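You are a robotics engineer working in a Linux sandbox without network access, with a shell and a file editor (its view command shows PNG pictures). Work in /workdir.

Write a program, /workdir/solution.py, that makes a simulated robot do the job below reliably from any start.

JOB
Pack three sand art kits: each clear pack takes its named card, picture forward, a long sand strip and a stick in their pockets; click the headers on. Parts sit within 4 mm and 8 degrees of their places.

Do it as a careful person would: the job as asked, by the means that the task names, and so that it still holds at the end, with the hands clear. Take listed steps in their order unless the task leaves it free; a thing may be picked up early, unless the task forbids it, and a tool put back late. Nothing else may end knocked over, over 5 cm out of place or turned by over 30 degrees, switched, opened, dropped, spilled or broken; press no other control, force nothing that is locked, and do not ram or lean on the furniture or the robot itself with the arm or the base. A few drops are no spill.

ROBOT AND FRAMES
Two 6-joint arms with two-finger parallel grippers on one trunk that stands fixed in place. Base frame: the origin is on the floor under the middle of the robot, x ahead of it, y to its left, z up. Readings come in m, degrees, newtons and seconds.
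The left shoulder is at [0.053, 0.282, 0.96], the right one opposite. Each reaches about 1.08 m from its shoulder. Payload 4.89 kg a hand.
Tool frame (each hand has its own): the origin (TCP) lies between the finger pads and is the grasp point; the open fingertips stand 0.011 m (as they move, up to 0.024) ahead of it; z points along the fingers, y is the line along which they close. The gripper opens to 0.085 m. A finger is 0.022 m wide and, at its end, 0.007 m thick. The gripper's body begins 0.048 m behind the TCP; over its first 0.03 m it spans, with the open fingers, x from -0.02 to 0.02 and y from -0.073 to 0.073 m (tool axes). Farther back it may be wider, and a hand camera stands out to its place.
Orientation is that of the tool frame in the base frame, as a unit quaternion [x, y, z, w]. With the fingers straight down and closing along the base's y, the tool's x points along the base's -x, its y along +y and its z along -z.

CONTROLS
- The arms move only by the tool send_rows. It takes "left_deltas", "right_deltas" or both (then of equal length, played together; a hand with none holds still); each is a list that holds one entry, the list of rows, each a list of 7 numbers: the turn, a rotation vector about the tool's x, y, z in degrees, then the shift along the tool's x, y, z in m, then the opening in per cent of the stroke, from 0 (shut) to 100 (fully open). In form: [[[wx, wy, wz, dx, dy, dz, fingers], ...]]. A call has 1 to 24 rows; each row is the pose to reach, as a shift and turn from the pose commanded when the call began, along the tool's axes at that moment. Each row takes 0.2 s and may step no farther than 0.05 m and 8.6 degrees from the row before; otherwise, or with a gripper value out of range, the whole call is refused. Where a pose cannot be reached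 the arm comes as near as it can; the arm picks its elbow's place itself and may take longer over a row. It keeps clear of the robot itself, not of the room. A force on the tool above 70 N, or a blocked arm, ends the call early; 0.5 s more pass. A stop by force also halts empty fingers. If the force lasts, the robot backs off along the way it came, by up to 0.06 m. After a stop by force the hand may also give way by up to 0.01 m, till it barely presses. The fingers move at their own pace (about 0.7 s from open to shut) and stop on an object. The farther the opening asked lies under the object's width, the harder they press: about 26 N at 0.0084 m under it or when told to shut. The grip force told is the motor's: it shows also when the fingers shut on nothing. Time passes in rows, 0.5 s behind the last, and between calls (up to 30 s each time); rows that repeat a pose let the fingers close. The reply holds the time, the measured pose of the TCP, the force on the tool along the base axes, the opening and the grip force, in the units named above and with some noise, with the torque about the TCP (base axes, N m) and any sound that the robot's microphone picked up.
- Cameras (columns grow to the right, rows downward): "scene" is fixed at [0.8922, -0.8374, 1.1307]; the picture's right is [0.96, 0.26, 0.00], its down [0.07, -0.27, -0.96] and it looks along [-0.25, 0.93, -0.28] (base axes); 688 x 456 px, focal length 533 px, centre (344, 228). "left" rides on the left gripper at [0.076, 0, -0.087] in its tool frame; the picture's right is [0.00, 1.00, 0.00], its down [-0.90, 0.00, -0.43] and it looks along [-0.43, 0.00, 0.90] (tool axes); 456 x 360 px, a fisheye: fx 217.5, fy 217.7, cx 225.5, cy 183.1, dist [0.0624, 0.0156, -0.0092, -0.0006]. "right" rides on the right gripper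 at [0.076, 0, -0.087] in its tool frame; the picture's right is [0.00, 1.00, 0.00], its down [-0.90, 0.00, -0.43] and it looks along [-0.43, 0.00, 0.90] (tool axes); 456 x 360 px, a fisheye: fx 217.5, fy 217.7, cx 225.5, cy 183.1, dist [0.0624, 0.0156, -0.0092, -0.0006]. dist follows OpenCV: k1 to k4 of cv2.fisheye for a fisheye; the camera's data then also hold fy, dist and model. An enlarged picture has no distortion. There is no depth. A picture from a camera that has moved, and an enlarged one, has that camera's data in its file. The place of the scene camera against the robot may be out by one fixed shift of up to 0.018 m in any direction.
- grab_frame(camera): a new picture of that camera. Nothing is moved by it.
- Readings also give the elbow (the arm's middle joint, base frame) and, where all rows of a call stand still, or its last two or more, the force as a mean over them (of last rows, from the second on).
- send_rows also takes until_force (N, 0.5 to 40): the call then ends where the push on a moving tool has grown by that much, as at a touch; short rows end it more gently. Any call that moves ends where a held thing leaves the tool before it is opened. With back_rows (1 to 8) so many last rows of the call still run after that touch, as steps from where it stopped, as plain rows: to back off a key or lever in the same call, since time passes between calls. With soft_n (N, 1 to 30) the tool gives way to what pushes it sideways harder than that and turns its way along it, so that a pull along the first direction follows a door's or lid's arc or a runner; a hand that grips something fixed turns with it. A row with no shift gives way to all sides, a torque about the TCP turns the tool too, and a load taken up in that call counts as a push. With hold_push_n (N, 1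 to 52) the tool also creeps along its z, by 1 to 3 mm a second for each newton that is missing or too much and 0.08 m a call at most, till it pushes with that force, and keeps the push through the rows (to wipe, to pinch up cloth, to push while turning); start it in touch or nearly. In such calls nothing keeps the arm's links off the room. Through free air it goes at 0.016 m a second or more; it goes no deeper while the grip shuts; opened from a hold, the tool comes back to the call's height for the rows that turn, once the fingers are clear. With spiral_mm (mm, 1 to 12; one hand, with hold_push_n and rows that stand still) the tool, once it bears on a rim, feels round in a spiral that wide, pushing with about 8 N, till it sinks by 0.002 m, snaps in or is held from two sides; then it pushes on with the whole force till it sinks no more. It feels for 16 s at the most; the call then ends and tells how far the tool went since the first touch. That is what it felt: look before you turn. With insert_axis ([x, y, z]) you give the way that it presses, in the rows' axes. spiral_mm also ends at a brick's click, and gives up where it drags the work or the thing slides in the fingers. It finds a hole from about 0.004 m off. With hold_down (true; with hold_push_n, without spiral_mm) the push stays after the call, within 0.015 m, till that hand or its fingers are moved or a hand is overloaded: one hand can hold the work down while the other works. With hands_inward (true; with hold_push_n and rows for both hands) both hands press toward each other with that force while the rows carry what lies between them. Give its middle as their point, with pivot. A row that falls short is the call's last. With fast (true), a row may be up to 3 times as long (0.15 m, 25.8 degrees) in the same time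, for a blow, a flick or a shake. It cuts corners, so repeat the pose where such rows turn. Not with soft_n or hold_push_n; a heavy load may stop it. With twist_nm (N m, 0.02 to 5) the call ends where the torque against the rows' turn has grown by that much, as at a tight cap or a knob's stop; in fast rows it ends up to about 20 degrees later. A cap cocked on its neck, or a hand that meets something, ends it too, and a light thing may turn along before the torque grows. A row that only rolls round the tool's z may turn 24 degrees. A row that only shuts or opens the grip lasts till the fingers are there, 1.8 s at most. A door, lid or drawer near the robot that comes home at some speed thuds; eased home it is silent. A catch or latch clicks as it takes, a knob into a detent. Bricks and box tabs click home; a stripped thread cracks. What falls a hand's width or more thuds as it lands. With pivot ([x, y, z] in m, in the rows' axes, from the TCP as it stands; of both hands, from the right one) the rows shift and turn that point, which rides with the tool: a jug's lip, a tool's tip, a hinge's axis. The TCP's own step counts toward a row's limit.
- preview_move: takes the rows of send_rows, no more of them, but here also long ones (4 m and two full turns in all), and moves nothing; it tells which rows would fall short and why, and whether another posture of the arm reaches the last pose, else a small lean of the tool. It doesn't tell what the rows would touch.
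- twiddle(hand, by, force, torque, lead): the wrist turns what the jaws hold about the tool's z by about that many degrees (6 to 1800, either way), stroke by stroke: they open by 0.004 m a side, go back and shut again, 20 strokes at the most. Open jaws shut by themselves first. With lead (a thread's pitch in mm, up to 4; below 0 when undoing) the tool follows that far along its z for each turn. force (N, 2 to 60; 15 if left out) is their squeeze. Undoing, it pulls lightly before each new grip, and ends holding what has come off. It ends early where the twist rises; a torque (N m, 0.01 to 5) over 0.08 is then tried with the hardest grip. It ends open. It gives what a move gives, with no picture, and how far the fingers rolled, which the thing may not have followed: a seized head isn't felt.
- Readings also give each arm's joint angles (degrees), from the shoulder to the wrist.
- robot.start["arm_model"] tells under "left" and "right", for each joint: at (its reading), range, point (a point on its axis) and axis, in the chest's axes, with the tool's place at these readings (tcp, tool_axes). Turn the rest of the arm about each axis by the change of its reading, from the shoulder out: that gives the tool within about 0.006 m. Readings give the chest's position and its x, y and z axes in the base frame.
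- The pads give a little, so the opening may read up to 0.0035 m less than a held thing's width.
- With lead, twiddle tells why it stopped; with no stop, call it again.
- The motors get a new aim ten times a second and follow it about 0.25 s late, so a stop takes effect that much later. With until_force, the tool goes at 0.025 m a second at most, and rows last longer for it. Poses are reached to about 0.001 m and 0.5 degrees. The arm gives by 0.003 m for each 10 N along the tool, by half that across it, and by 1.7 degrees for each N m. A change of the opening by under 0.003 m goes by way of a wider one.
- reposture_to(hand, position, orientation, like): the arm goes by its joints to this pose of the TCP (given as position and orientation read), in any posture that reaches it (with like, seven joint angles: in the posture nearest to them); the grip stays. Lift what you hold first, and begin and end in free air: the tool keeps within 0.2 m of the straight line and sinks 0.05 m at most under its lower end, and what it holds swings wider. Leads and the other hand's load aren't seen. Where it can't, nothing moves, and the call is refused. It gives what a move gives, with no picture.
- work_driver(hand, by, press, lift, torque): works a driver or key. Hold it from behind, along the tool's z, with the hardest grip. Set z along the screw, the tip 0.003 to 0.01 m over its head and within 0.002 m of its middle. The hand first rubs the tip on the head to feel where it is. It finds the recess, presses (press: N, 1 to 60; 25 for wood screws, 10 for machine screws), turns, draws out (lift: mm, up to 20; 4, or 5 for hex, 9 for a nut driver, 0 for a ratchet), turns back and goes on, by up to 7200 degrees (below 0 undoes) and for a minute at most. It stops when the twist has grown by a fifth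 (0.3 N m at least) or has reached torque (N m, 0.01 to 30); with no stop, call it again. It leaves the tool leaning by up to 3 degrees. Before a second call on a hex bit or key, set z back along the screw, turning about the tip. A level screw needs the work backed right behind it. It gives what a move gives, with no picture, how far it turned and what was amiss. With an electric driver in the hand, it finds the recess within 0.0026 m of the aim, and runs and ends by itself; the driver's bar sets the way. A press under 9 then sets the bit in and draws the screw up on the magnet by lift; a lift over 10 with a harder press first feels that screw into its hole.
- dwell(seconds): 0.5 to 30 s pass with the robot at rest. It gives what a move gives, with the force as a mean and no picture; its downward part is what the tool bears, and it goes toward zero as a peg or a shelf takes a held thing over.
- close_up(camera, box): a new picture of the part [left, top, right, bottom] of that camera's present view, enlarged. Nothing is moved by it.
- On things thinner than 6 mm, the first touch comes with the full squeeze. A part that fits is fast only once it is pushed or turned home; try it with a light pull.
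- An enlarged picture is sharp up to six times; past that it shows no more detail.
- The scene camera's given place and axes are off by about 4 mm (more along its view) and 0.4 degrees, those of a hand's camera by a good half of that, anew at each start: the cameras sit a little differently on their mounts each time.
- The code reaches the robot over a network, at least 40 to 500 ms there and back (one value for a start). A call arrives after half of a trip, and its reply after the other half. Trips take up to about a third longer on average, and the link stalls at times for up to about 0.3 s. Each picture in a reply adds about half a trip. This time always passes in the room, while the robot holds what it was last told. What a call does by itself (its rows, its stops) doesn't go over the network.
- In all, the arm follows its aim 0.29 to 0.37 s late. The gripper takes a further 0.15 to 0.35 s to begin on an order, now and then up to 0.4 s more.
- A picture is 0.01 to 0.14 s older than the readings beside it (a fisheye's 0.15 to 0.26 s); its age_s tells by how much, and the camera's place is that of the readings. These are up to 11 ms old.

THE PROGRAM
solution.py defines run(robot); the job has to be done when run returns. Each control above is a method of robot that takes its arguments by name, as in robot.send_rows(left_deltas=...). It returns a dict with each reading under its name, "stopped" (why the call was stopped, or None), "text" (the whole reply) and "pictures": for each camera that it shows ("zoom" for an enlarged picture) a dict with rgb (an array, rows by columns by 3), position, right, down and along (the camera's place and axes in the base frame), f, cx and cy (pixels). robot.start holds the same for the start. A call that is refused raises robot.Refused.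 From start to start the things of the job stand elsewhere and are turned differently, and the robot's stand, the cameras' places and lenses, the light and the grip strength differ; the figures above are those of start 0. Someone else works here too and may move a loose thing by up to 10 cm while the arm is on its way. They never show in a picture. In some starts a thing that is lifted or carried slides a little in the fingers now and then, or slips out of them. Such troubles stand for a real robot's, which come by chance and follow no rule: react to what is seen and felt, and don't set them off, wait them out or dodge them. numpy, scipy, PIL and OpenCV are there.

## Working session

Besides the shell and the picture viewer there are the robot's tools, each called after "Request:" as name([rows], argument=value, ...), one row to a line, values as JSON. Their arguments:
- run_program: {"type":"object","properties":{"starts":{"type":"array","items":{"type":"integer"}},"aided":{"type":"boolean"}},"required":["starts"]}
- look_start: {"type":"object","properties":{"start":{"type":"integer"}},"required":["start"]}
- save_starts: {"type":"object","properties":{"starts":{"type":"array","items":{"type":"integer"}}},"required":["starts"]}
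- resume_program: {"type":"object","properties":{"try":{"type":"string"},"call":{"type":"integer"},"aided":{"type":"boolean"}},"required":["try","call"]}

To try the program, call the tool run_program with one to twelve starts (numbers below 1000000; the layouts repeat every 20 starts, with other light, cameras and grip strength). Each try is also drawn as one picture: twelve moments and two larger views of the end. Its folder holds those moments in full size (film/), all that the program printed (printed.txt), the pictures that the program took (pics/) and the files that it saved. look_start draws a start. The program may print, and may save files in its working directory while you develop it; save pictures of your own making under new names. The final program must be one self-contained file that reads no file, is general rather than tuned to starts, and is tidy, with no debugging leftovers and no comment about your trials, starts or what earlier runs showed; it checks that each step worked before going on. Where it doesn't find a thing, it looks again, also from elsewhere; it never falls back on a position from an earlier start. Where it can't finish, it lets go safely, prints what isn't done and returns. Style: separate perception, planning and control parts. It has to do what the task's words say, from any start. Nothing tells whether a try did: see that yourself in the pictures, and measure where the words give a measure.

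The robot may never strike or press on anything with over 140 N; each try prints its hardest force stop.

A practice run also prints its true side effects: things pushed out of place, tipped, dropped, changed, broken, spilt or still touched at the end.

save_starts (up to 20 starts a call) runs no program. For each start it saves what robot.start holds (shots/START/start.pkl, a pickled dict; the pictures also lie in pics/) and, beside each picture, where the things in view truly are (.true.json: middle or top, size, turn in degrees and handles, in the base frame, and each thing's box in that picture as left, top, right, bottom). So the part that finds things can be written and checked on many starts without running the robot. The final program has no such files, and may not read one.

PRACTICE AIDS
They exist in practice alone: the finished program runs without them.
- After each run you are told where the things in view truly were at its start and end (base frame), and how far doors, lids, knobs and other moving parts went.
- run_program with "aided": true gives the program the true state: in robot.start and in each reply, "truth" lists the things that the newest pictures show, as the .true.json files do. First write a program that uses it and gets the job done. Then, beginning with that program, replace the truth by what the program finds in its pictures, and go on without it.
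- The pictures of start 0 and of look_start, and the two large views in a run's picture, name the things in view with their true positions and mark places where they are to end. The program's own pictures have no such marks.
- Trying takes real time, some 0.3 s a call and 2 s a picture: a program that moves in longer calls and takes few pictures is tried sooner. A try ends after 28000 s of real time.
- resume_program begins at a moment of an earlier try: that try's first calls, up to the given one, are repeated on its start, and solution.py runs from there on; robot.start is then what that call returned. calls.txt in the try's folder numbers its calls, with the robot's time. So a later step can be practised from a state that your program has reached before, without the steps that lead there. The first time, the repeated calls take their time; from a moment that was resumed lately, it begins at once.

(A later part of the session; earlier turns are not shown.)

Request:
run_program(starts=[420,421,423,424,427,428,430,432,435,436], aided=true)

```text
start 420: the program ran to its end; ended at 4155 s after 1431 calls; force stops 0; side effects: green mat was pushed out of place; picture: runs/031_start420/film.png
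truly, at the start (base frame, m): fish card middle [0.759, 0.42, 0.824], turned -90.0 degrees; car card middle [0.815, 0.342, 0.824], turned -90.0 degrees; deer card middle [0.703, 0.498, 0.824], turned -90.0 degrees; long sand strip middle [0.702, -0.095, 0.798], turned -90.0 degrees; long bamboo stick middle [0.704, -0.139, 0.809], turned -90.0 degrees; long sand strip middle [0.762, -0.095, 0.798], turned -90.0 degrees; long bamboo stick middle [0.764, -0.139, 0.809], turned -90.0 degrees; long sand strip middle [0.822, -0.095, 0.798], turned -90.0 degrees; long bamboo stick middle [0.824, -0.139, 0.809], turned -90.0 degrees; red header middle [0.881, -0.175, 0.781], turned -116.0 degrees; red header middle [0.893, -0.309, 0.781], turned 95.0 degrees; red header middle [0.756, -0.225, 0.781], turned 57.0 degrees; clear triple pack middle [0.756, 0.115, 0.829], turned -90.0 degrees
truly, at the end (base frame, m): fish card middle [0.76, 0.212, 0.83], turned -90.0 degrees; car card middle [0.76, 0.114, 0.83], turned -90.0 degrees; deer card middle [0.76, 0.018, 0.83], turned -90.0 degrees; long sand strip middle [0.75, 0.229, 0.855], turned -90.0 degrees; long sand strip middle [0.761, -0.057, 0.763], turned 93.0 degrees; long sand strip middle [0.751, 0.036, 0.855], turned 90.0 degrees; long bamboo stick middle [0.752, -0.009, 0.844], turned 112.0 degrees; red header middle [0.752, 0.114, 0.905], turned -90.0 degrees; red header middle [0.822, -0.309, 0.77], turned 72.0 degrees; red header middle [0.707, 0.144, 0.781], turned 90.0 degrees; clear triple pack middle [0.755, 0.114, 0.829], turned -90.0 degrees
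truly, parts that move: yellow tray right inner wall turns from 90 (shut) to 0 (open) degrees: 0 at the start, 0 to 0 on the way, 0 at the end; yellow tray right wall top turns from 90 (shut) to 0 (open) degrees: 0 at the start, 0 to 0 on the way, 0 at the end; yellow tray right front ear turns from 90 (shut) to 0 (open) degrees: 0 at the start, 0 to 0 on the way, 0 at the end

start 421: the program ran to its end; ended at 3172 s after 1230 calls; force stops 2, the hardest at 90 N; side effects: none; picture: runs/031_start421/film.png
truly, at the start (base frame, m): fish card middle [0.709, 0.42, 0.824], turned -90.0 degrees; car card middle [0.765, 0.342, 0.824], turned -90.0 degrees; deer card middle [0.653, 0.498, 0.824], turned -90.0 degrees; long sand strip middle [0.652, -0.095, 0.798], turned -90.0 degrees; long bamboo stick middle [0.654, -0.139, 0.809], turned -90.0 degrees; long sand strip middle [0.712, -0.095, 0.798], turned -90.0 degrees; long bamboo stick middle [0.714, -0.139, 0.809], turned -90.0 degrees; long sand strip middle [0.772, -0.095, 0.798], turned -90.0 degrees; long bamboo stick middle [0.774, -0.139, 0.809], turned -90.0 degrees; red header middle [0.709, -0.244, 0.781], turned -24.0 degrees; red header middle [0.803, -0.346, 0.781], turned -48.0 degrees; red header middle [0.833, -0.208, 0.781], turned 83.0 degrees; clear triple pack middle [0.706, 0.115, 0.829], turned -90.0 degrees
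truly, at the end (base frame, m): fish card middle [0.727, 0.385, 0.782], turned -26.0 degrees; car card middle [0.71, 0.116, 0.83], turned -90.0 degrees; deer card middle [0.71, 0.018, 0.83], turned -90.0 degrees; long sand strip middle [0.702, 0.231, 0.855], turned -90.0 degrees; long sand strip middle [0.701, 0.134, 0.855], turned -90.0 degrees; long bamboo stick middle [0.735, -0.055, 0.761], turned 104.0 degrees; long sand strip middle [0.638, 0.051, 0.763], turned 180.0 degrees; long bamboo stick middle [0.703, -0.008, 0.844], turned 67.0 degrees; red header middle [0.704, 0.115, 0.905], turned 90.0 degrees; red header middle [0.704, 0.018, 0.905], turned 90.0 degrees; red header middle [0.833, -0.208, 0.781], turned 83.0 degrees; clear triple pack middle [0.706, 0.115, 0.829], turned -90.0 degrees

start 423: the program ran to its end; ended at 2765 s after 1106 calls; force stops 0; side effects: kit header on the floor; picture: runs/031_start423/film.png
truly, at the start (base frame, m): fish card middle [0.659, 0.27, 0.824], turned -90.0 degrees; car card middle [0.715, 0.192, 0.824], turned -90.0 degrees; deer card middle [0.603, 0.348, 0.824], turned -90.0 degrees; long sand strip middle [0.602, -0.245, 0.798], turned -90.0 degrees; long bamboo stick middle [0.604, -0.289, 0.809], turned -90.0 degrees; long sand strip middle [0.662, -0.245, 0.798], turned -90.0 degrees; long bamboo stick middle [0.664, -0.289, 0.809], turned -90.0 degrees; long sand strip middle [0.722, -0.245, 0.798], turned -90.0 degrees; long bamboo stick middle [0.724, -0.289, 0.809], turned -90.0 degrees; red header middle [0.796, -0.26, 0.781], turned 87.0 degrees; red header middle [0.653, -0.442, 0.781], turned 102.0 degrees; red header middle [0.781, -0.374, 0.781], turned 91.0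 degrees; clear triple pack middle [0.656, -0.035, 0.829], turned -90.0 degrees; small usb plug middle [0.746, -0.073, 0.763], turned -30.0 degrees; large usb plug middle [0.855, 0.154, 0.763], turned -90.0 degrees; usb lead middle [0.853, -0.017, 0.762]
truly, at the end (base frame, m): fish card middle [0.66, 0.064, 0.83], turned -90.0 degrees; car card middle [0.66, -0.035, 0.83], turned -90.0 degrees; deer card middle [0.66, -0.132, 0.83], turned -90.0 degrees; long sand strip middle [0.657, -0.207, 0.763], turned -90.0 degrees; long bamboo stick middle [0.652, 0.037, 0.844], turned 23.0 degrees; long sand strip middle [0.651, -0.016, 0.855], turned -91.0 degrees; long bamboo stick middle [0.652, -0.062, 0.844], turned -157.0 degrees; long sand strip middle [0.651, -0.113, 0.855], turned -90.0 degrees; long bamboo stick middle [0.651, -0.158, 0.844], turned 23.0 degrees; red header middle [0.207, -0.205, 0.008], turned 144.0 degrees; red header middle [0.653, 0.062, 0.905], turned 90.0 degrees; red header middle [0.653, -0.035, 0.905], turned 90.0 degrees; bottle middle [0.67, 0.561, 0.778], turned 180.0 degrees; bottle middle [0.76, 0.551, 0.778], turned -90.0 degrees
truly, parts that move: yellow tray right inner wall turns from 90 (shut) to 0 (open) degrees: 0 at the start, 0 to 0 on the way, 0 at the end; yellow tray right wall top turns from 90 (shut) to 0 (open) degrees: 0 at the start, 0 to 0 on the way, 0 at the end; yellow tray right front ear turns from 90 (shut) to 0 (open) degrees: 0 at the start, 0 to 0 on the way, 0 at the end

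start 424: the program ran to its end; ended at 3743 s after 1565 calls; force stops 0; side effects: none; picture: runs/031_start424/film.png
truly, at the start (base frame, m): fish card middle [0.809, 0.32, 0.824], turned -90.0 degrees; car card middle [0.865, 0.242, 0.824], turned -90.0 degrees; deer card middle [0.753, 0.398, 0.824], turned -90.0 degrees; long sand strip middle [0.752, -0.195, 0.798], turned -90.0 degrees; long bamboo stick middle [0.754, -0.239, 0.809], turned -90.0 degrees; long sand strip middle [0.812, -0.195, 0.798], turned -90.0 degrees; long bamboo stick middle [0.814, -0.239, 0.809], turned -90.0 degrees; long sand strip middle [0.872, -0.195, 0.798], turned -90.0 degrees; long bamboo stick middle [0.874, -0.239, 0.809], turned -90.0 degrees; red header middle [0.851, -0.415, 0.781], turned 3.0 degrees; red header middle [0.943, -0.106, 0.781], turned -18.0 degrees; red header middle [0.873, -0.298, 0.781], turned -137.0 degrees; clear triple pack middle [0.806, 0.015, 0.829], turned -90.0 degrees
truly, at the end (base frame, m): fish card middle [0.81, 0.114, 0.83], turned -90.0 degrees; car card middle [0.751, 0.059, 0.775], turned -180.0 degrees; deer card middle [0.81, -0.082, 0.83], turned -90.0 degrees; long sand strip middle [0.801, 0.132, 0.855], turned -90.0 degrees; long bamboo stick middle [0.754, -0.239, 0.809], turned -90.0 degrees; long sand strip middle [0.801, 0.033, 0.855], turned -90.0 degrees; long bamboo stick middle [0.803, 0.086, 0.844], turned 113.0 degrees; long sand strip middle [0.755, -0.136, 0.763], turned 6.0 degrees; long bamboo stick middle [0.803, -0.01, 0.844], turned 21.0 degrees; red header middle [0.804, 0.112, 0.905], turned 90.0 degrees; red header middle [0.804, -0.082, 0.905], turned -90.0 degrees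; red header middle [0.804, 0.015, 0.905], turned -90.0 degrees
truly, parts that move: yellow tray right inner wall turns from 90 (shut) to 0 (open) degrees: 0 at the start, 0 to 0 on the way, 0 at the end; yellow tray right wall top turns from 90 (shut) to 0 (open) degrees: 0 at the start, 0 to 0 on the way, 0 at the end; yellow tray right front ear turns from 90 (shut) to 0 (open) degrees: 0 at the start, 0 to 0 on the way, 0 at the end

start 427: the program ran to its end; ended at 3471 s after 1423 calls; force stops 0; side effects: kit strip on the floor; picture: runs/031_start427/film.png
truly, at the start (base frame, m): fish card middle [0.809, 0.37, 0.824], turned -90.0 degrees; car card middle [0.865, 0.292, 0.824], turned -90.0 degrees; deer card middle [0.753, 0.448, 0.824], turned -90.0 degrees; long sand strip middle [0.752, -0.145, 0.798], turned -90.0 degrees; long bamboo stick middle [0.754, -0.189, 0.809], turned -90.0 degrees; long sand strip middle [0.812, -0.145, 0.798], turned -90.0 degrees; long bamboo stick middle [0.814, -0.189, 0.809], turned -90.0 degrees; long sand strip middle [0.872, -0.145, 0.798], turned -90.0 degrees; long bamboo stick middle [0.874, -0.189, 0.809], turned -90.0 degrees; red header middle [0.727, -0.031, 0.781], turned 120.0 degrees; red header middle [0.803, -0.428, 0.781], turned -66.0 degrees; red header middle [0.909, -0.305, 0.781], turned 120.0 degrees; clear triple pack middle [0.806, 0.065, 0.829], turned -90.0 degrees
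truly, at the end (base frame, m): fish card middle [0.81, 0.163, 0.83], turned -90.0 degrees; car card middle [0.81, 0.066, 0.83], turned -90.0 degrees; deer card middle [0.817, 0.3, 0.779], turned -87.0 degrees; long sand strip middle [0.452, 0.089, 0.003], turned -98.0 degrees; long bamboo stick middle [0.757, 0.026, 0.761], turned 6.0 degrees; long sand strip middle [0.801, 0.083, 0.855], turned -90.0 degrees; long bamboo stick middle [0.802, 0.038, 0.844], turned -112.0 degrees; long sand strip middle [0.801, -0.013, 0.855], turned -90.0 degrees; long bamboo stick middle [0.759, -0.073, 0.761], turned 6.0 degrees; red header middle [0.803, 0.162, 0.905], turned 90.0 degrees; red header middle [0.803, 0.065, 0.905], turned 90.0 degrees; red header middle [0.803, -0.032, 0.905], turned -90.0 degrees
truly, parts that move: yellow tray right inner wall turns from 90 (shut) to 0 (open) degrees: 0 at the start, 0 to 0 on the way, 0 at the end; yellow tray right wall top turns from 90 (shut) to 0 (open) degrees: 0 at the start, 0 to 0 on the way, 0 at the end; yellow tray right front ear turns from 90 (shut) to 0 (open) degrees: 0 at the start, 0 to 0 on the way, 0 at the end

start 428: the program ran to its end; ended at 3513 s after 1417 calls; force stops 0; side effects: kit header on the floor; picture: runs/031_start428/film.png
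truly, at the start (base frame, m): fish card middle [0.759, 0.32, 0.824], turned -90.0 degrees; car card middle [0.815, 0.242, 0.824], turned -90.0 degrees; deer card middle [0.703, 0.398, 0.824], turned -90.0 degrees; long sand strip middle [0.702, -0.195, 0.798], turned -90.0 degrees; long bamboo stick middle [0.704, -0.239, 0.809], turned -90.0 degrees; long sand strip middle [0.762, -0.195, 0.798], turned -90.0 degrees; long bamboo stick middle [0.764, -0.239, 0.809], turned -90.0 degrees; long sand strip middle [0.822, -0.195, 0.798], turned -90.0 degrees; long bamboo stick middle [0.824, -0.239, 0.809], turned -90.0 degrees; red header middle [0.726, -0.321, 0.781], turned 11.0 degrees; red header middle [0.728, -0.449, 0.781], turned 137.0 degrees; red header middle [0.883, -0.391, 0.781], turned -119.0 degrees; clear triple pack middle [0.756, 0.015, 0.829], turned -90.0 degrees
truly, at the end (base frame, m): fish card middle [0.761, 0.113, 0.83], turned -90.0 degrees; car card middle [0.76, 0.015, 0.83], turned -90.0 degrees; deer card middle [0.761, -0.082, 0.83], turned -90.0 degrees; long sand strip middle [0.724, -0.156, 0.763], turned -88.0 degrees; long bamboo stick middle [0.726, -0.045, 0.761], turned 180.0 degrees; long sand strip middle [0.751, 0.033, 0.855], turned -90.0 degrees; long bamboo stick middle [0.752, -0.013, 0.844], turned 112.0 degrees; long sand strip middle [0.752, -0.062, 0.855], turned -90.0 degrees; long bamboo stick middle [0.753, -0.11, 0.844], turned 67.0 degrees; red header middle [0.48, -0.345, 0.008], turned 149.0 degrees; red header middle [0.754, 0.014, 0.905], turned -90.0 degrees; red header middle [0.754, -0.083, 0.905], turned 90.0 degrees; bottle middle [0.77, 0.611, 0.778], turned 180.0 degrees
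truly, parts that move: yellow tray right inner wall turns from 90 (shut) to 0 (open) degrees: 0 at the start, 0 to 0 on the way, 0 at the end; yellow tray right wall top turns from 90 (shut) to 0 (open) degrees: 0 at the start, 0 to 0 on the way, 0 at the end; yellow tray right front ear turns from 90 (shut) to 0 (open) degrees: 0 at the start, 0 to 0 on the way, 0 at the end

start 430: the program ran to its end; ended at 3029 s after 1240 calls; force stops 0; side effects: none; picture: runs/031_start430/film.png
truly, at the start (base frame, m): fish card middle [0.709, 0.37, 0.824], turned -90.0 degrees; car card middle [0.765, 0.292, 0.824], turned -90.0 degrees; deer card middle [0.653, 0.448, 0.824], turned -90.0 degrees; long sand strip middle [0.652, -0.145, 0.798], turned -90.0 degrees; long bamboo stick middle [0.654, -0.189, 0.809], turned -90.0 degrees; long sand strip middle [0.712, -0.145, 0.798], turned -90.0 degrees; long bamboo stick middle [0.714, -0.189, 0.809], turned -90.0 degrees; long sand strip middle [0.772, -0.145, 0.798], turned -90.0 degrees; long bamboo stick middle [0.774, -0.189, 0.809], turned -90.0 degrees; red header middle [0.725, -0.325, 0.781], turned 55.0 degrees; red header middle [0.828, -0.218, 0.781], turned 76.0 degrees; red header middle [0.825, -0.06, 0.781], turned -4.0 degrees; clear triple pack middle [0.706, 0.065, 0.829], turned -90.0 degrees
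truly, at the end (base frame, m): fish card middle [0.71, 0.163, 0.83], turned -90.0 degrees; car card middle [0.71, 0.066, 0.83], turned -90.0 degrees; deer card middle [0.71, -0.031, 0.83], turned -90.0 degrees; long sand strip middle [0.7, 0.182, 0.855], turned -90.0 degrees; long sand strip middle [0.7, 0.086, 0.855], turned -90.0 degrees; long bamboo stick middle [0.702, 0.037, 0.844], turned -68.0 degrees; long sand strip middle [0.7, -0.013, 0.855], turned -90.0 degrees; long bamboo stick middle [0.702, -0.058, 0.844], turned 113.0 degrees; red header middle [0.702, 0.162, 0.905], turned 90.0 degrees; red header middle [0.702, -0.032, 0.905], turned 90.0 degrees; red header middle [0.702, 0.065, 0.905], turned 90.0 degrees; bottle middle [0.72, 0.661, 0.778], turned 180.0 degrees
truly, parts that move: yellow tray right inner wall turns from 90 (shut) to 0 (open) degrees: 0 at the start, 0 to 0 on the way, 0 at the end; yellow tray right wall top turns from 90 (shut) to 0 (open) degrees: 0 at the start, 0 to 0 on the way, 0 at the end; yellow tray right front ear turns from 90 (shut) to 0 (open) degrees: 0 at the start, 0 to 0 on the way, 0 at the end

start 432: the program ran to its end; ended at 3439 s after 1392 calls; force stops 0; side effects: kit strip on the floor; picture: runs/031_start432/film.png
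truly, at the start (base frame, m): fish card middle [0.759, 0.27, 0.824], turned -90.0 degrees; car card middle [0.815, 0.192, 0.824], turned -90.0 degrees; deer card middle [0.703, 0.348, 0.824], turned -90.0 degrees; long sand strip middle [0.702, -0.245, 0.798], turned -90.0 degrees; long bamboo stick middle [0.704, -0.289, 0.809], turned -90.0 degrees; long sand strip middle [0.762, -0.245, 0.798], turned -90.0 degrees; long bamboo stick middle [0.764, -0.289, 0.809], turned -90.0 degrees; long sand strip middle [0.822, -0.245, 0.798], turned -90.0 degrees; long bamboo stick middle [0.824, -0.289, 0.809], turned -90.0 degrees; red header middle [0.699, -0.389, 0.781], turned -88.0 degrees; red header middle [0.827, -0.37, 0.781], turned -3.0 degrees; red header middle [0.844, -0.454, 0.781], turned -115.0 degrees
truly, at the end (base frame, m): fish card middle [0.76, 0.062, 0.83], turned -90.0 degrees; car card middle [0.76, -0.034, 0.83], turned -90.0 degrees; deer card middle [0.693, 0.045, 0.774], turned 0.0 degrees; long sand strip middle [0.726, -0.206, 0.763], turned -97.0 degrees; long bamboo stick middle [0.751, 0.034, 0.844], turned -91.0 degrees; long sand strip middle [0.379, 0.502, 0.003], turned -100.0 degrees; long bamboo stick middle [0.751, -0.062, 0.844], turned -112.0 degrees; long sand strip middle [0.751, -0.113, 0.855], turned -88.0 degrees; long bamboo stick middle [0.763, -0.205, 0.767], turned -80.0 degrees; red header middle [0.752, 0.062, 0.905], turned -90.0 degrees; red header middle [0.752, -0.035, 0.905], turned 90.0 degrees; red header middle [0.752, -0.132, 0.905], turned -89.0 degrees; bottle middle [0.77, 0.561, 0.778], turned 180.0 degrees
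truly, parts that move: yellow tray right inner wall turns from 90 (shut) to 0 (open) degrees: 0 at the start, 0 to 0 on the way, 0 at the end; top stock drawer slides from 0 (shut) to 475 (open) mm: 0 at the start, 0 to 0 on the way, 0 at the end

start 435: the program ran to its end; ended at 3464 s after 1422 calls; force stops 1, the hardest at 70 N; side effects: none; picture: runs/031_start435/film.png
truly, at the start (base frame, m): fish card middle [0.809, 0.27, 0.824], turned -90.0 degrees; car card middle [0.865, 0.192, 0.824], turned -90.0 degrees; deer card middle [0.753, 0.348, 0.824], turned -90.0 degrees; long sand strip middle [0.752, -0.245, 0.798], turned -90.0 degrees; long bamboo stick middle [0.754, -0.289, 0.809], turned -90.0 degrees; long sand strip middle [0.812, -0.245, 0.798], turned -90.0 degrees; long bamboo stick middle [0.814, -0.289, 0.809], turned -90.0 degrees; long sand strip middle [0.872, -0.245, 0.798], turned -90.0 degrees; long bamboo stick middle [0.874, -0.289, 0.809], turned -90.0 degrees; red header middle [0.849, -0.466, 0.781], turned 71.0 degrees; red header middle [0.929, -0.165, 0.781], turned 19.0 degrees; red header middle [0.756, -0.132, 0.781], turned -98.0 degrees
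truly, at the end (base frame, m): fish card middle [0.738, 0.064, 0.761], turned 180.0 degrees; car card middle [0.81, -0.033, 0.83], turned -90.0 degrees; deer card middle [0.81, -0.131, 0.83], turned -90.0 degrees; long sand strip middle [0.801, 0.082, 0.855], turned -92.0 degrees; long bamboo stick middle [0.801, 0.037, 0.844], turned -111.0 degrees; long sand strip middle [0.861, -0.111, 0.763], turned -11.0 degrees; long bamboo stick middle [0.833, -0.216, 0.761], turned -91.0 degrees; long sand strip middle [0.774, -0.082, 0.771], turned -55.0 degrees; long bamboo stick middle [0.801, -0.158, 0.844], turned -113.0 degrees; red header middle [0.802, 0.062, 0.905], turned 90.0 degrees; red header middle [0.802, -0.035, 0.905], turned 90.0 degrees; red header middle [0.802, -0.132, 0.905], turned 90.0 degrees; bottle middle [0.82, 0.561, 0.778], turned -180.0 degrees
truly, parts that move: yellow tray right inner wall turns from 90 (shut) to 0 (open) degrees: 0 at the start, 0 to 0 on the way, 0 at the end; yellow tray right wall top turns from 90 (shut) to 0 (open) degrees: 0 at the start, 0 to 0 on the way, 0 at the end; yellow tray right front ear turns from 90 (shut) to 0 (open) degrees: 0 at the start, 0 to 0 on the way, 0 at the end

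start 436: the program ran to its end; ended at 3532 s after 1506 calls; force stops 0; side effects: kit stick on the floor; picture: runs/031_start436/film.png
truly, at the start (base frame, m): fish card middle [0.859, 0.32, 0.824], turned -90.0 degrees; car card middle [0.915, 0.242, 0.824], turned -90.0 degrees; deer card middle [0.803, 0.398, 0.824], turned -90.0 degrees; long sand strip middle [0.802, -0.195, 0.798], turned -90.0 degrees; long bamboo stick middle [0.804, -0.239, 0.809], turned -90.0 degrees; long sand strip middle [0.862, -0.195, 0.798], turned -90.0 degrees; long bamboo stick middle [0.864, -0.239, 0.809], turned -90.0 degrees; long sand strip middle [0.922, -0.195, 0.798], turned -90.0 degrees; long bamboo stick middle [0.924, -0.239, 0.809], turned -90.0 degrees; red header middle [0.922, -0.412, 0.781], turned 95.0 degrees; red header middle [0.849, -0.407, 0.781], turned -87.0 degrees; red header middle [0.791, -0.369, 0.781], turned -108.0 degrees; clear triple pack middle [0.856, 0.015, 0.829], turned -90.0 degrees
truly, at the end (base frame, m): fish card middle [0.778, 0.091, 0.761], turned 170.0 degrees; car card middle [0.782, 0.058, 0.773], turned 170.0 degrees; deer card middle [0.86, -0.083, 0.83], turned -90.0 degrees; long sand strip middle [0.85, 0.131, 0.855], turned -90.0 degrees; long sand strip middle [0.85, 0.033, 0.855], turned -90.0 degrees; long sand strip middle [0.85, -0.064, 0.855], turned -90.0 degrees; long bamboo stick middle [0.851, -0.109, 0.844], turned 23.0 degrees; red header middle [0.852, -0.082, 0.905], turned 90.0 degrees; red header middle [0.852, 0.015, 0.905], turned -90.0 degrees; red header middle [0.852, 0.112, 0.905], turned -90.0 degrees
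truly, parts that move: yellow tray right inner wall turns from 90 (shut) to 0 (open) degrees: 0 at the start, 0 to 0 on the way, 0 at the end; yellow tray right wall top turns from 90 (shut) to 0 (open) degrees: 0 at the start, 0 to 0 on the way, 0 at the end; yellow tray right front ear turns from 90 (shut) to 0 (open) degrees: 0 at the start, 0 to 0 on the way, 0 at the end; top stock drawer slides from 0 (shut) to 475 (open) mm: 0 at the start, 0 to 0 on the way, 0 at the end
```

```bash
cd /workdir; ls; ls dev; dev/rep3.sh 031 | cut -c1-230 | head -200
```

```text
__pycache__
dev
layouts.txt
pics
runs
shots
solution.py
start0
a.txt
b.txt
base.py
base2.py
build.sh
cal0.py
cal_start0.pkl
collect_a.py
core.py
drops.py
drops_only.py
drops_v1.py
ds.py
dslide.py
exp1.py
exp2.py
exp3.py
exp4.py
feas.py
kin.py
lab.py
m.png
m10.png
m6.png
m7.png
mkposes.py
mont.py
only_first.py
ov.py
poses_card,header.pkl
poses_strip,stick.pkl
rect.py
rep.sh
rep2.sh
rep3.sh
sc0.png
sc12.png
sc18.png
sc6.png
showlog.py
spy.py
src
src_v1
src_v2
src_v3
steps.py
sub.py
syn.py
t1.py
t2.py
tf.py
tp.py
wrap.py
420 
  drop card0 -> [-15,213,-10] y-132 t82 S[-15,214,-7] Pl7 id0 HO ok RECOVERED 
  drop card1 -> [7,97,43] y-90 t1 -> [-23,133,30] y-90 t14 SNone S[-23,134,32] Pl30 id1 HO ok RECOVERED 
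  drop card2 -> [-22,-99,31] y-90 t13 STANDING S[-22,-98,32] Pl30 id2 HO ok RECOVERED 
  drop strip0 -> [-83,125,-24] y44 t90 S[-83,127,-22] Pl1 HO ok RECOVERED 
  drop strip1 -> [32,-171,-24] y97 t90 S[32,-170,-29] PN wipe S[29,-172,-26] PN wipe S[14,-172,-26] PN wipe S[4,-171,-17] PN noslide LOST -> [4,-172,-24] y93 t90 -> [63,-209,11] y-90 t5 STANDING 
  drop strip2 S[112,-131,-26] Pr29 HO ok RECOVERED 
  drop stick0 -> [-101,55,-26] y-58 t90 S[-100,56,-24] Pl7 short nh S[-29,-97,10] PN wipe S[154,5,-25] Pl6 HO ok RECOVERED 
  drop stick1 -> [-65,-104,-26] y-26 t90 S[-65,-104,-21] Pl8 HO ok RECOVERED 
  drop stick2 -> [-67,-112,-26] y142 t90 S[-66,-111,-24] Pr8 HO ok RECOVERED 
  drop header0 -> [-50,29,-6] y90 t0 STANDING S[-50,30,-5] PN S[-50,30,-4] PN S[-50,30,-4] PN S[-50,30,-5] PN S[-50,30,-5] PN S[-50,30,-4] PN LOST 
  drop header1 -> [124,-290,-6] y-116 t0 -> [198,-420,-17] y94 t108 STANDING ok RECOVERED S[198,-421,-17] PN wipe S[205,-414,-17] PN wipe S[213,-407,-17] PN wipe S[220,-400,-18] PN wipe S[195,-412,-20] PN wipe S[153,-430,-17] PN w
421 
  drop card0 -> [22,272,-4] y-23 t90 S[21,272,-5] Pl2 short S[21,272,-5] Pl6 nh S[28,205,-1] Pl1 id1 HO ok RECOVERED 
  drop card2 -> [21,270,-4] y-26 t90 -> [-54,383,38] y-90 t5 STANDING ok RECOVERED 
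  drop strip0 -> [-71,80,-23] y-83 t90 S[-73,80,-24] Pl0 HO ok RECOVERED 
  drop strip1 -> [-64,30,-23] y-51 t90 S[-63,31,-24] Pl1 HO ok RECOVERED 
  drop strip2 -> [-47,-81,-23] y-179 t90 S[-47,-83,-25] PN S[-47,-80,-25] PN wipe S[-68,-65,-25] PN S[-68,-62,-25] PN S[-68,-62,-25] PN S[-68,-62,-25] PN LOST -> [-68,-64,-23] y180 t90 
  drop stick0 -> [0,-182,1] y143 t88 S[1,-180,-1] Pr8 HO ok RECOVERED 
  drop stick1 -> [29,-170,-25] y104 t90 SNone S[-35,-102,10] PN wipe S[-30,-101,3] PN wipe S[-33,80,7] nh miss S[-38,98,16] PN wipe S[-34,92,10] PN wipe short LOST 
  drop stick2 -> [-24,-122,17] y-87 t19 STANDING S[-24,-123,14] Pr16 HO ok RECOVERED 
  drop header0 -> [-50,-140,17] y89 t100 S[-50,-140,15] Pr41 HO ok RECOVERED 
  drop header2 -> [-31,-215,19] y-85 t0 S[-31,-215,17] S[-31,-215,18] S[-31,-215,18] ok RECOVERED 
423 
  drop card0 -> [-23,90,30] y-90 t14 STANDING SNone S[-23,89,30] Pl30 id0 HO ok RECOVERED 
  drop card1 -> [131,227,-24] y-90 t93 S[131,227,-23] Pl1 id1 HO ok RECOVERED 
  drop card2 -> [7,0,43] y-90 t0 -> [20,266,-5] y-137 t90 S[20,265,-5] Pl1 id2 HO ok RECOVERED 
  drop strip0 -> [0,-171,-24] y-90 t90 S[2,-171,-20] PN noslide LOST 
  drop strip1 -> [-26,-77,2] y169 t90 S[-26,-79,5] PN wipe S[-56,-74,-22] PN wipe S[-67,-77,-22] PN wipe S[-96,-61,-22] Pr2 HO ok RECOVERED 
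  drop strip2 -> [65,-209,11] y-90 t0 STANDING ok RECOVERED 
  drop stick0 -> [6,-304,-26] y100 t90 S[6,-305,-25] Pr14 HO ok RECOVERED 
  drop stick1 -> [-51,-55,-9] y115 t67 S[-50,-56,-7] Pr1 nh miss S[-30,-85,16] PN wipe S[-52,-58,-9] Pr1 nh miss short S[-29,-12,10] PN wipe S[-70,-56,-25] Pr7 HO ok RECOVERED 
  drop stick2 -> [-73,-106,-26] y-33 t90 S[-71,-105,-24] Pr8 HO ok RECOVERED 
  drop header0 -> [-37,-244,18] y94 t0 S[-37,-245,19] ok RECOVERED 
  drop header1 -> [125,-339,-6] y91 t0 STANDING ok RECOVERED 
  drop header2 -> [-450,-169,-779] y144 t108 
424 
  drop card0 -> [-25,204,-9] y-129 t83 SNone S[-26,206,-11] Pl8 id0 HO ok RECOVERED 
  drop card1 -> [-54,43,-12] y-180 t90 SNone SNone LOST 
  drop card2 -> [32,344,-9] y-108 t103 S[30,344,-11] Pl12 id2 HO ok RECOVERED 
  drop strip0 -> [-51,-151,-24] y-7 t90 S[-52,-152,-25] Pr7 miss S[-52,-152,-24] Pr6 HO ok RECOVERED 
  drop strip1 -> [5,-211,11] y-90 t5 -> [-47,-152,-24] y5 t90 STANDING ok RECOVERED S[-48,-153,-24] Pr7 wipe S[-51,-153,-25] Pr7 miss S[-51,-153,-25] Pr33 miss S[-51,-153,-24] Pr7 S[-51,-153,-25] Pr7 miss S[-51,-153,-24] Pr7 miss 
  drop stick0 -> [-51,-255,22] y-90 t3 -> [47,-287,9] y-138 t76 S[45,-285,7] Pr3 HO ok RECOVERED 
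  drop stick1 -> [-81,-143,-26] y-156 t90 S[-82,-142,-27] Pr8 short nh S[-81,-142,-28] Pr8 miss S[-80,-142,-27] Pr8 S[-80,-142,-26] Pr8 HO ok RECOVERED -> [-3,-26,57] y21 t5 SNone S[-32,-81,5] nh miss S[-28,-91,0] PN wipe S[-26,-1
  drop header0 -> [9,-326,-6] y38 t0 STANDING ok RECOVERED 
  drop header1 -> [11,-188,6] y-90 t108 STANDING S[10,-188,6] Pr31 HO ok RECOVERED 
  drop header2 -> [-74,-129,-17] y-113 t97 S[-75,-128,-17] Pr4 HO ok RECOVERED 
427 
  drop card0 -> [2,306,37] y-90 t5 STANDING nh card0 S[-103,191,-25] Pl2 short nh S[-107,186,-25] Pl6 id0 HO ok RECOVERED 
  drop card1 -> [-67,98,-26] y-179 t90 S[-67,98,-26] PN wipe S[-68,123,-26] Pl49 id1 HO ok RECOVERED 
  drop card2 -> [12,244,-7] y-86 t81 S[13,244,-6] Pl7 nh S[12,242,-7] Pl11 nh S[12,240,-7] Pl15 S[12,240,-7] Pl7 nh S[12,237,-7] Pl10 nh miss S[11,235,-7] Pl14 LOST -> [11,235,-8] y-87 t81 
  drop strip0 -> [-354,25,-784] y-98 t90 
  drop strip1 -> [-44,-172,-24] y-92 t90 S[-45,-171,-24] PN wipe S[-54,-173,-23] Pr40 miss S[-55,-171,-19] PN wipe S[-75,-171,-25] PN wipe S[-93,-170,-25] Pr6 HO ok RECOVERED 
  drop strip2 -> [63,-210,11] y-90 t3 STANDING ok RECOVERED 
  drop stick0 -> [-42,-41,-26] y-175 t90 S[-42,-55,-27] PN S[-42,-43,-26] PN S[-42,-41,-26] PN S[-43,-40,-26] PN S[-43,-39,-26] PN S[-43,-42,-25] PN LOST 
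  drop stick1 -> [3,-256,22] y-113 t7 STANDING ok RECOVERED 
  drop stick2 -> [-44,-137,-26] y6 t90 S[-43,-134,-28] PN wipe S[-48,-134,-27] PN S[-48,-134,-26] PN S[-48,-131,-27] PN S[-48,-136,-27] PN S[-48,-134,-27] PN LOST -> [-48,-138,-26] y6 t90 
  drop header0 -> [-94,-29,-19] y-89 t108 S[-94,-29,-19] Pl8 HO ok RECOVERED 
  drop header1 -> [-50,-514,-19] y-66 t108 S[-50,-514,-20] Pr7 HO ok RECOVERED 
  drop header2 -> [-2,-298,-5] y-99 t110 S[-2,-298,-5] Pr11 HO ok RECOVERED 
428 
  drop card0 -> [39,278,47] y-100 t37 -> [66,228,38] y-90 t5 S[38,277,45] Pl39 miss SNone S[38,277,46] Pl43 id0 HO ok RECOVERED 
  drop card1 -> [-29,201,-8] y-130 t83 S[-30,200,-8] Pl10 id1 HO ok RECOVERED 
  drop card2 -> [7,99,44] y-90 t1 -> [7,2,44] y-90 t1 -> [-22,80,31] y-87 t15 SNone S[-23,79,30] Pl30 id2 HO ok RECOVERED 
  drop strip0 -> [-31,-170,-23] y-88 t90 short S[-30,-171,-25] Pr30 miss S[-31,-171,-25] Pr30 miss S[-30,-171,-24] Pr30 S[-30,-171,-24] Pr30 miss S[-30,-170,-24] Pr30 miss S[-31,-171,-24] Pr30 LOST 
  drop strip1 -> [-69,-17,-23] y-123 t90 S[-68,-18,-24] Pl1 HO ok RECOVERED 
  drop strip2 -> [113,-183,-23] y2 t90 S[112,-181,-24] PN wipe S[157,-106,-25] PN wipe S[103,-84,-25] Pr16 HO ok RECOVERED 
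  drop stick0 -> [-36,-58,-25] y175 t90 S[-36,-58,-27] PN S[-36,-58,-26] PN S[-36,-60,-26] PN S[-36,-57,-26] PN S[-36,-59,-26] PN S[-36,-58,-26] PN LOST 
  drop stick1 -> [27,-164,-21] y-61 t95 S[29,-162,-23] Pr30 short HO ok RECOVERED 
  drop stick2 -> [94,-191,-5] y99 t117 S[95,-190,-7] Pr10 HO ok RECOVERED 
  drop header0 -> [-275,-360,-778] y149 t108 
  drop header1 -> [-40,-485,-18] y130 t108 S[-41,-485,-19] Pr7 HO ok RECOVERED 
  drop header2 -> [93,-375,-18] y-135 t108 STANDING S[92,-374,-19] Pr7 HO ok RECOVERED 
430 short 
  drop card0 -> [7,310,37] y-90 t1 STANDING ok RECOVERED 
  drop card1 -> [-58,192,-11] y-137 t77 short SNone S[-57,191,-11] Pl6 id1 HO ok RECOVERED short nh card2 -> [-46,383,37] y-90 t4 short STANDING ok RECOVERED 
  drop strip0 -> [-68,48,-24] y-91 t90 S[-69,47,-25] Pl0 HO ok RECOVERED 
  drop strip1 -> [-22,-234,0] y-99 t90 S[-20,-235,1] Pr4 HO ok RECOVERED 
  drop strip2 -> [-91,-120,-24] y-158 t90 S[-90,-122,-22] Pr2 HO ok RECOVERED 
  drop stick0 -> [-23,-144,0] y-89 t90 S[-21,-144,2] Pr6 HO ok RECOVERED 
  drop stick1 -> [-84,-49,-26] y-59 t90 S[-85,-50,-27] Pl7 short nh S[-106,-45,-26] Pl6 HO ok RECOVERED 
  drop stick2 -> [-25,-124,16] y-106 t19 STANDING S[-25,-124,15] Pr15 HO ok RECOVERED 
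  drop header0 -> [-45,33,-6] y92 t0 STANDING S[-45,32,-7] PN wipe S[-42,51,-7] PN wipe S[-41,38,-6] PN wipe S[-65,106,-7] ok RECOVERED nh header1 -> [119,-115,-6] y-12 t0 STANDING short nh header1 S[120,-116,-4] S[120,-116,-5] S[
  drop header2 S[142,-345,-17] Pr30 HO ok RECOVERED 
432 
  drop card0 -> [93,305,-22] y-91 t94 S[93,305,-21] Pl1 id0 HO ok RECOVERED 
  drop card1 -> [-27,-11,29] y-87 t19 S[-28,-12,29] Pr29 id1 HO ok RECOVERED 
  drop card2 -> [-61,71,-13] y0 t90 S[-61,71,-11] PN S[-61,71,-11] PN S[-61,71,-11] PN S[-61,71,-11] PN S[-61,71,-11] PN S[-61,71,-11] PN LOST 
  drop strip0 -> [-32,-171,-24] y-97 t90 S[-33,-171,-24] PN S[-30,-171,-25] PN S[-30,-171,-24] PN S[-30,-171,-24] PN S[-30,-171,-24] PN S[-30,-171,-23] PN LOST 
  drop strip1 -> [-378,537,-784] y-100 t90 
  drop strip2 -> [142,-288,-23] y128 t91 S[144,-288,-24] PN wipe S[184,-290,-24] Pr22 HO ok RECOVERED 
  drop stick0 -> [-54,-254,22] y-90 t3 -> [33,-288,-26] y90 t90 STANDING ok RECOVERED 
  drop stick1 -> [5,-170,-20] y-80 t97 S[32,-288,-26] PN wipe S[35,-305,-25] PN wipe S[32,-318,-25] Pr14 HO ok RECOVERED S[7,-170,-21] PN wipe S[7,-170,-21] PN wipe S[7,-170,-20] PN wipe S[7,-169,-20] PN wipe S[7,-170,-21] PN wipe
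  drop header0 -> [-109,3,-18] y135 t110 STANDING S[-110,3,-18] Pr7 HO ok RECOVERED 
  drop header1 -> [-24,-213,18] y69 t0 S[-23,-213,19] ok RECOVERED 
  drop header2 -> [-55,-156,8] y90 t158 S[-54,-157,8] PN wipe S[-109,-157,-5] ok RECOVERED 
435 
  drop card0 -> [-68,98,-26] y180 t90 SNone SNone LOST 
  drop card1 -> [43,331,-12] y31 t84 S[42,331,-11] Pl37 id1 HO ok RECOVERED 
  drop card2 -> [7,1,43] y-90 t1 -> [-30,4,29] y-93 t20 S[-31,5,31] Pr28 id2 HO ok RECOVERED 
  drop strip0 -> [-28,-212,9] y-90 t69 S[-30,-211,10] Pr6 nh miss S[-30,-211,10] Pr10 HO ok RECOVERED 
  drop strip1 -> [53,-88,-24] y-14 t90 S[52,-89,-20] PN wipe S[56,-76,-23] PN S[54,-79,-20] PN S[54,-79,-21] PN S[54,-79,-20] PN S[54,-79,-20] PN LOST -> [55,-78,-24] y-10 t90 
  drop strip2 -> [-28,-96,13] y-89 t34 S[-30,-96,13] Pl39 miss S[-30,-96,13] PN wipe S[-29,-94,14] PN wipe S[-40,-55,-11] PN wipe S[-38,-51,-14] PN wipe S[-39,-51,-17] PN LOST -> [-39,-49,-17] y0 t90 
  drop stick0 -> [-57,-25,-16] y-172 t103 S[-57,-25,-16] Pr20 short HO ok RECOVERED 
  drop stick1 -> [25,-182,-26] y-91 t90 S[27,-181,-25] PN wipe S[-33,-99,29] PN wipe S[-31,-107,14] Pl44 nh miss S[-34,-95,31] PN wipe S[-30,-106,13] Pl44 nh miss S[23,-181,-23] PN wipe LOST 
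  drop stick2 -> [65,-251,22] y-114 t6 STANDING ok RECOVERED 
  drop header0 -> [39,-428,-6] y72 t0 STANDING ok RECOVERED 
  drop header1 -> [82,-125,-17] y145 t97 S[81,-125,-15] Pr31 short HO ok RECOVERED 
  drop header2 -> [-57,134,-5] y-82 t0 STANDING ok RECOVERED 
436 
  drop card0 -> [-79,75,-26] y170 t90 SNone SNone LOST 
  drop card1 -> [-75,42,-14] y170 t94 SNone S[-61,384,51] ok RECOVERED 
  drop strip0 -> [-101,-107,-24] y-71 t90 S[-99,-106,-23] Pr1 HO ok RECOVERED 
  drop strip1 -> [8,-211,11] y-90 t5 STANDING ok RECOVERED 
  drop strip2 -> [-92,-159,-24] y99 t90 S[-90,-158,-22] Pr0 HO ok RECOVERED 
  drop stick0 -> [-223,54,-786] y-85 t90 
  drop stick1 -> [-21,-176,-26] y-89 t90 SNone S[-34,98,9] PN S[-33,107,7] short nh miss S[-26,97,-5] PN wipe S[-26,101,-5] PN wipe S[-25,99,-7] PN wipe short LOST 
  drop stick2 -> [48,-323,-26] y-155 t90 S[49,-325,-25] Pr8 HO ok RECOVERED 
  drop header0 -> [-54,-239,18] y-95 t0 STANDING S[-53,-240,19] S[-54,-240,19] S[-54,-239,20] ok RECOVERED 
  drop header1 -> [-6,-421,-6] y-87 t0 STANDING ok SNone short SNone LOST -> [22,-360,-6] y99 t0 STANDING 
  drop header2 S[94,-346,-18] PN wipe S[62,-330,-18] PN wipe S[-8,-366,-18] Pr43 HO ok RECOVERED 
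```

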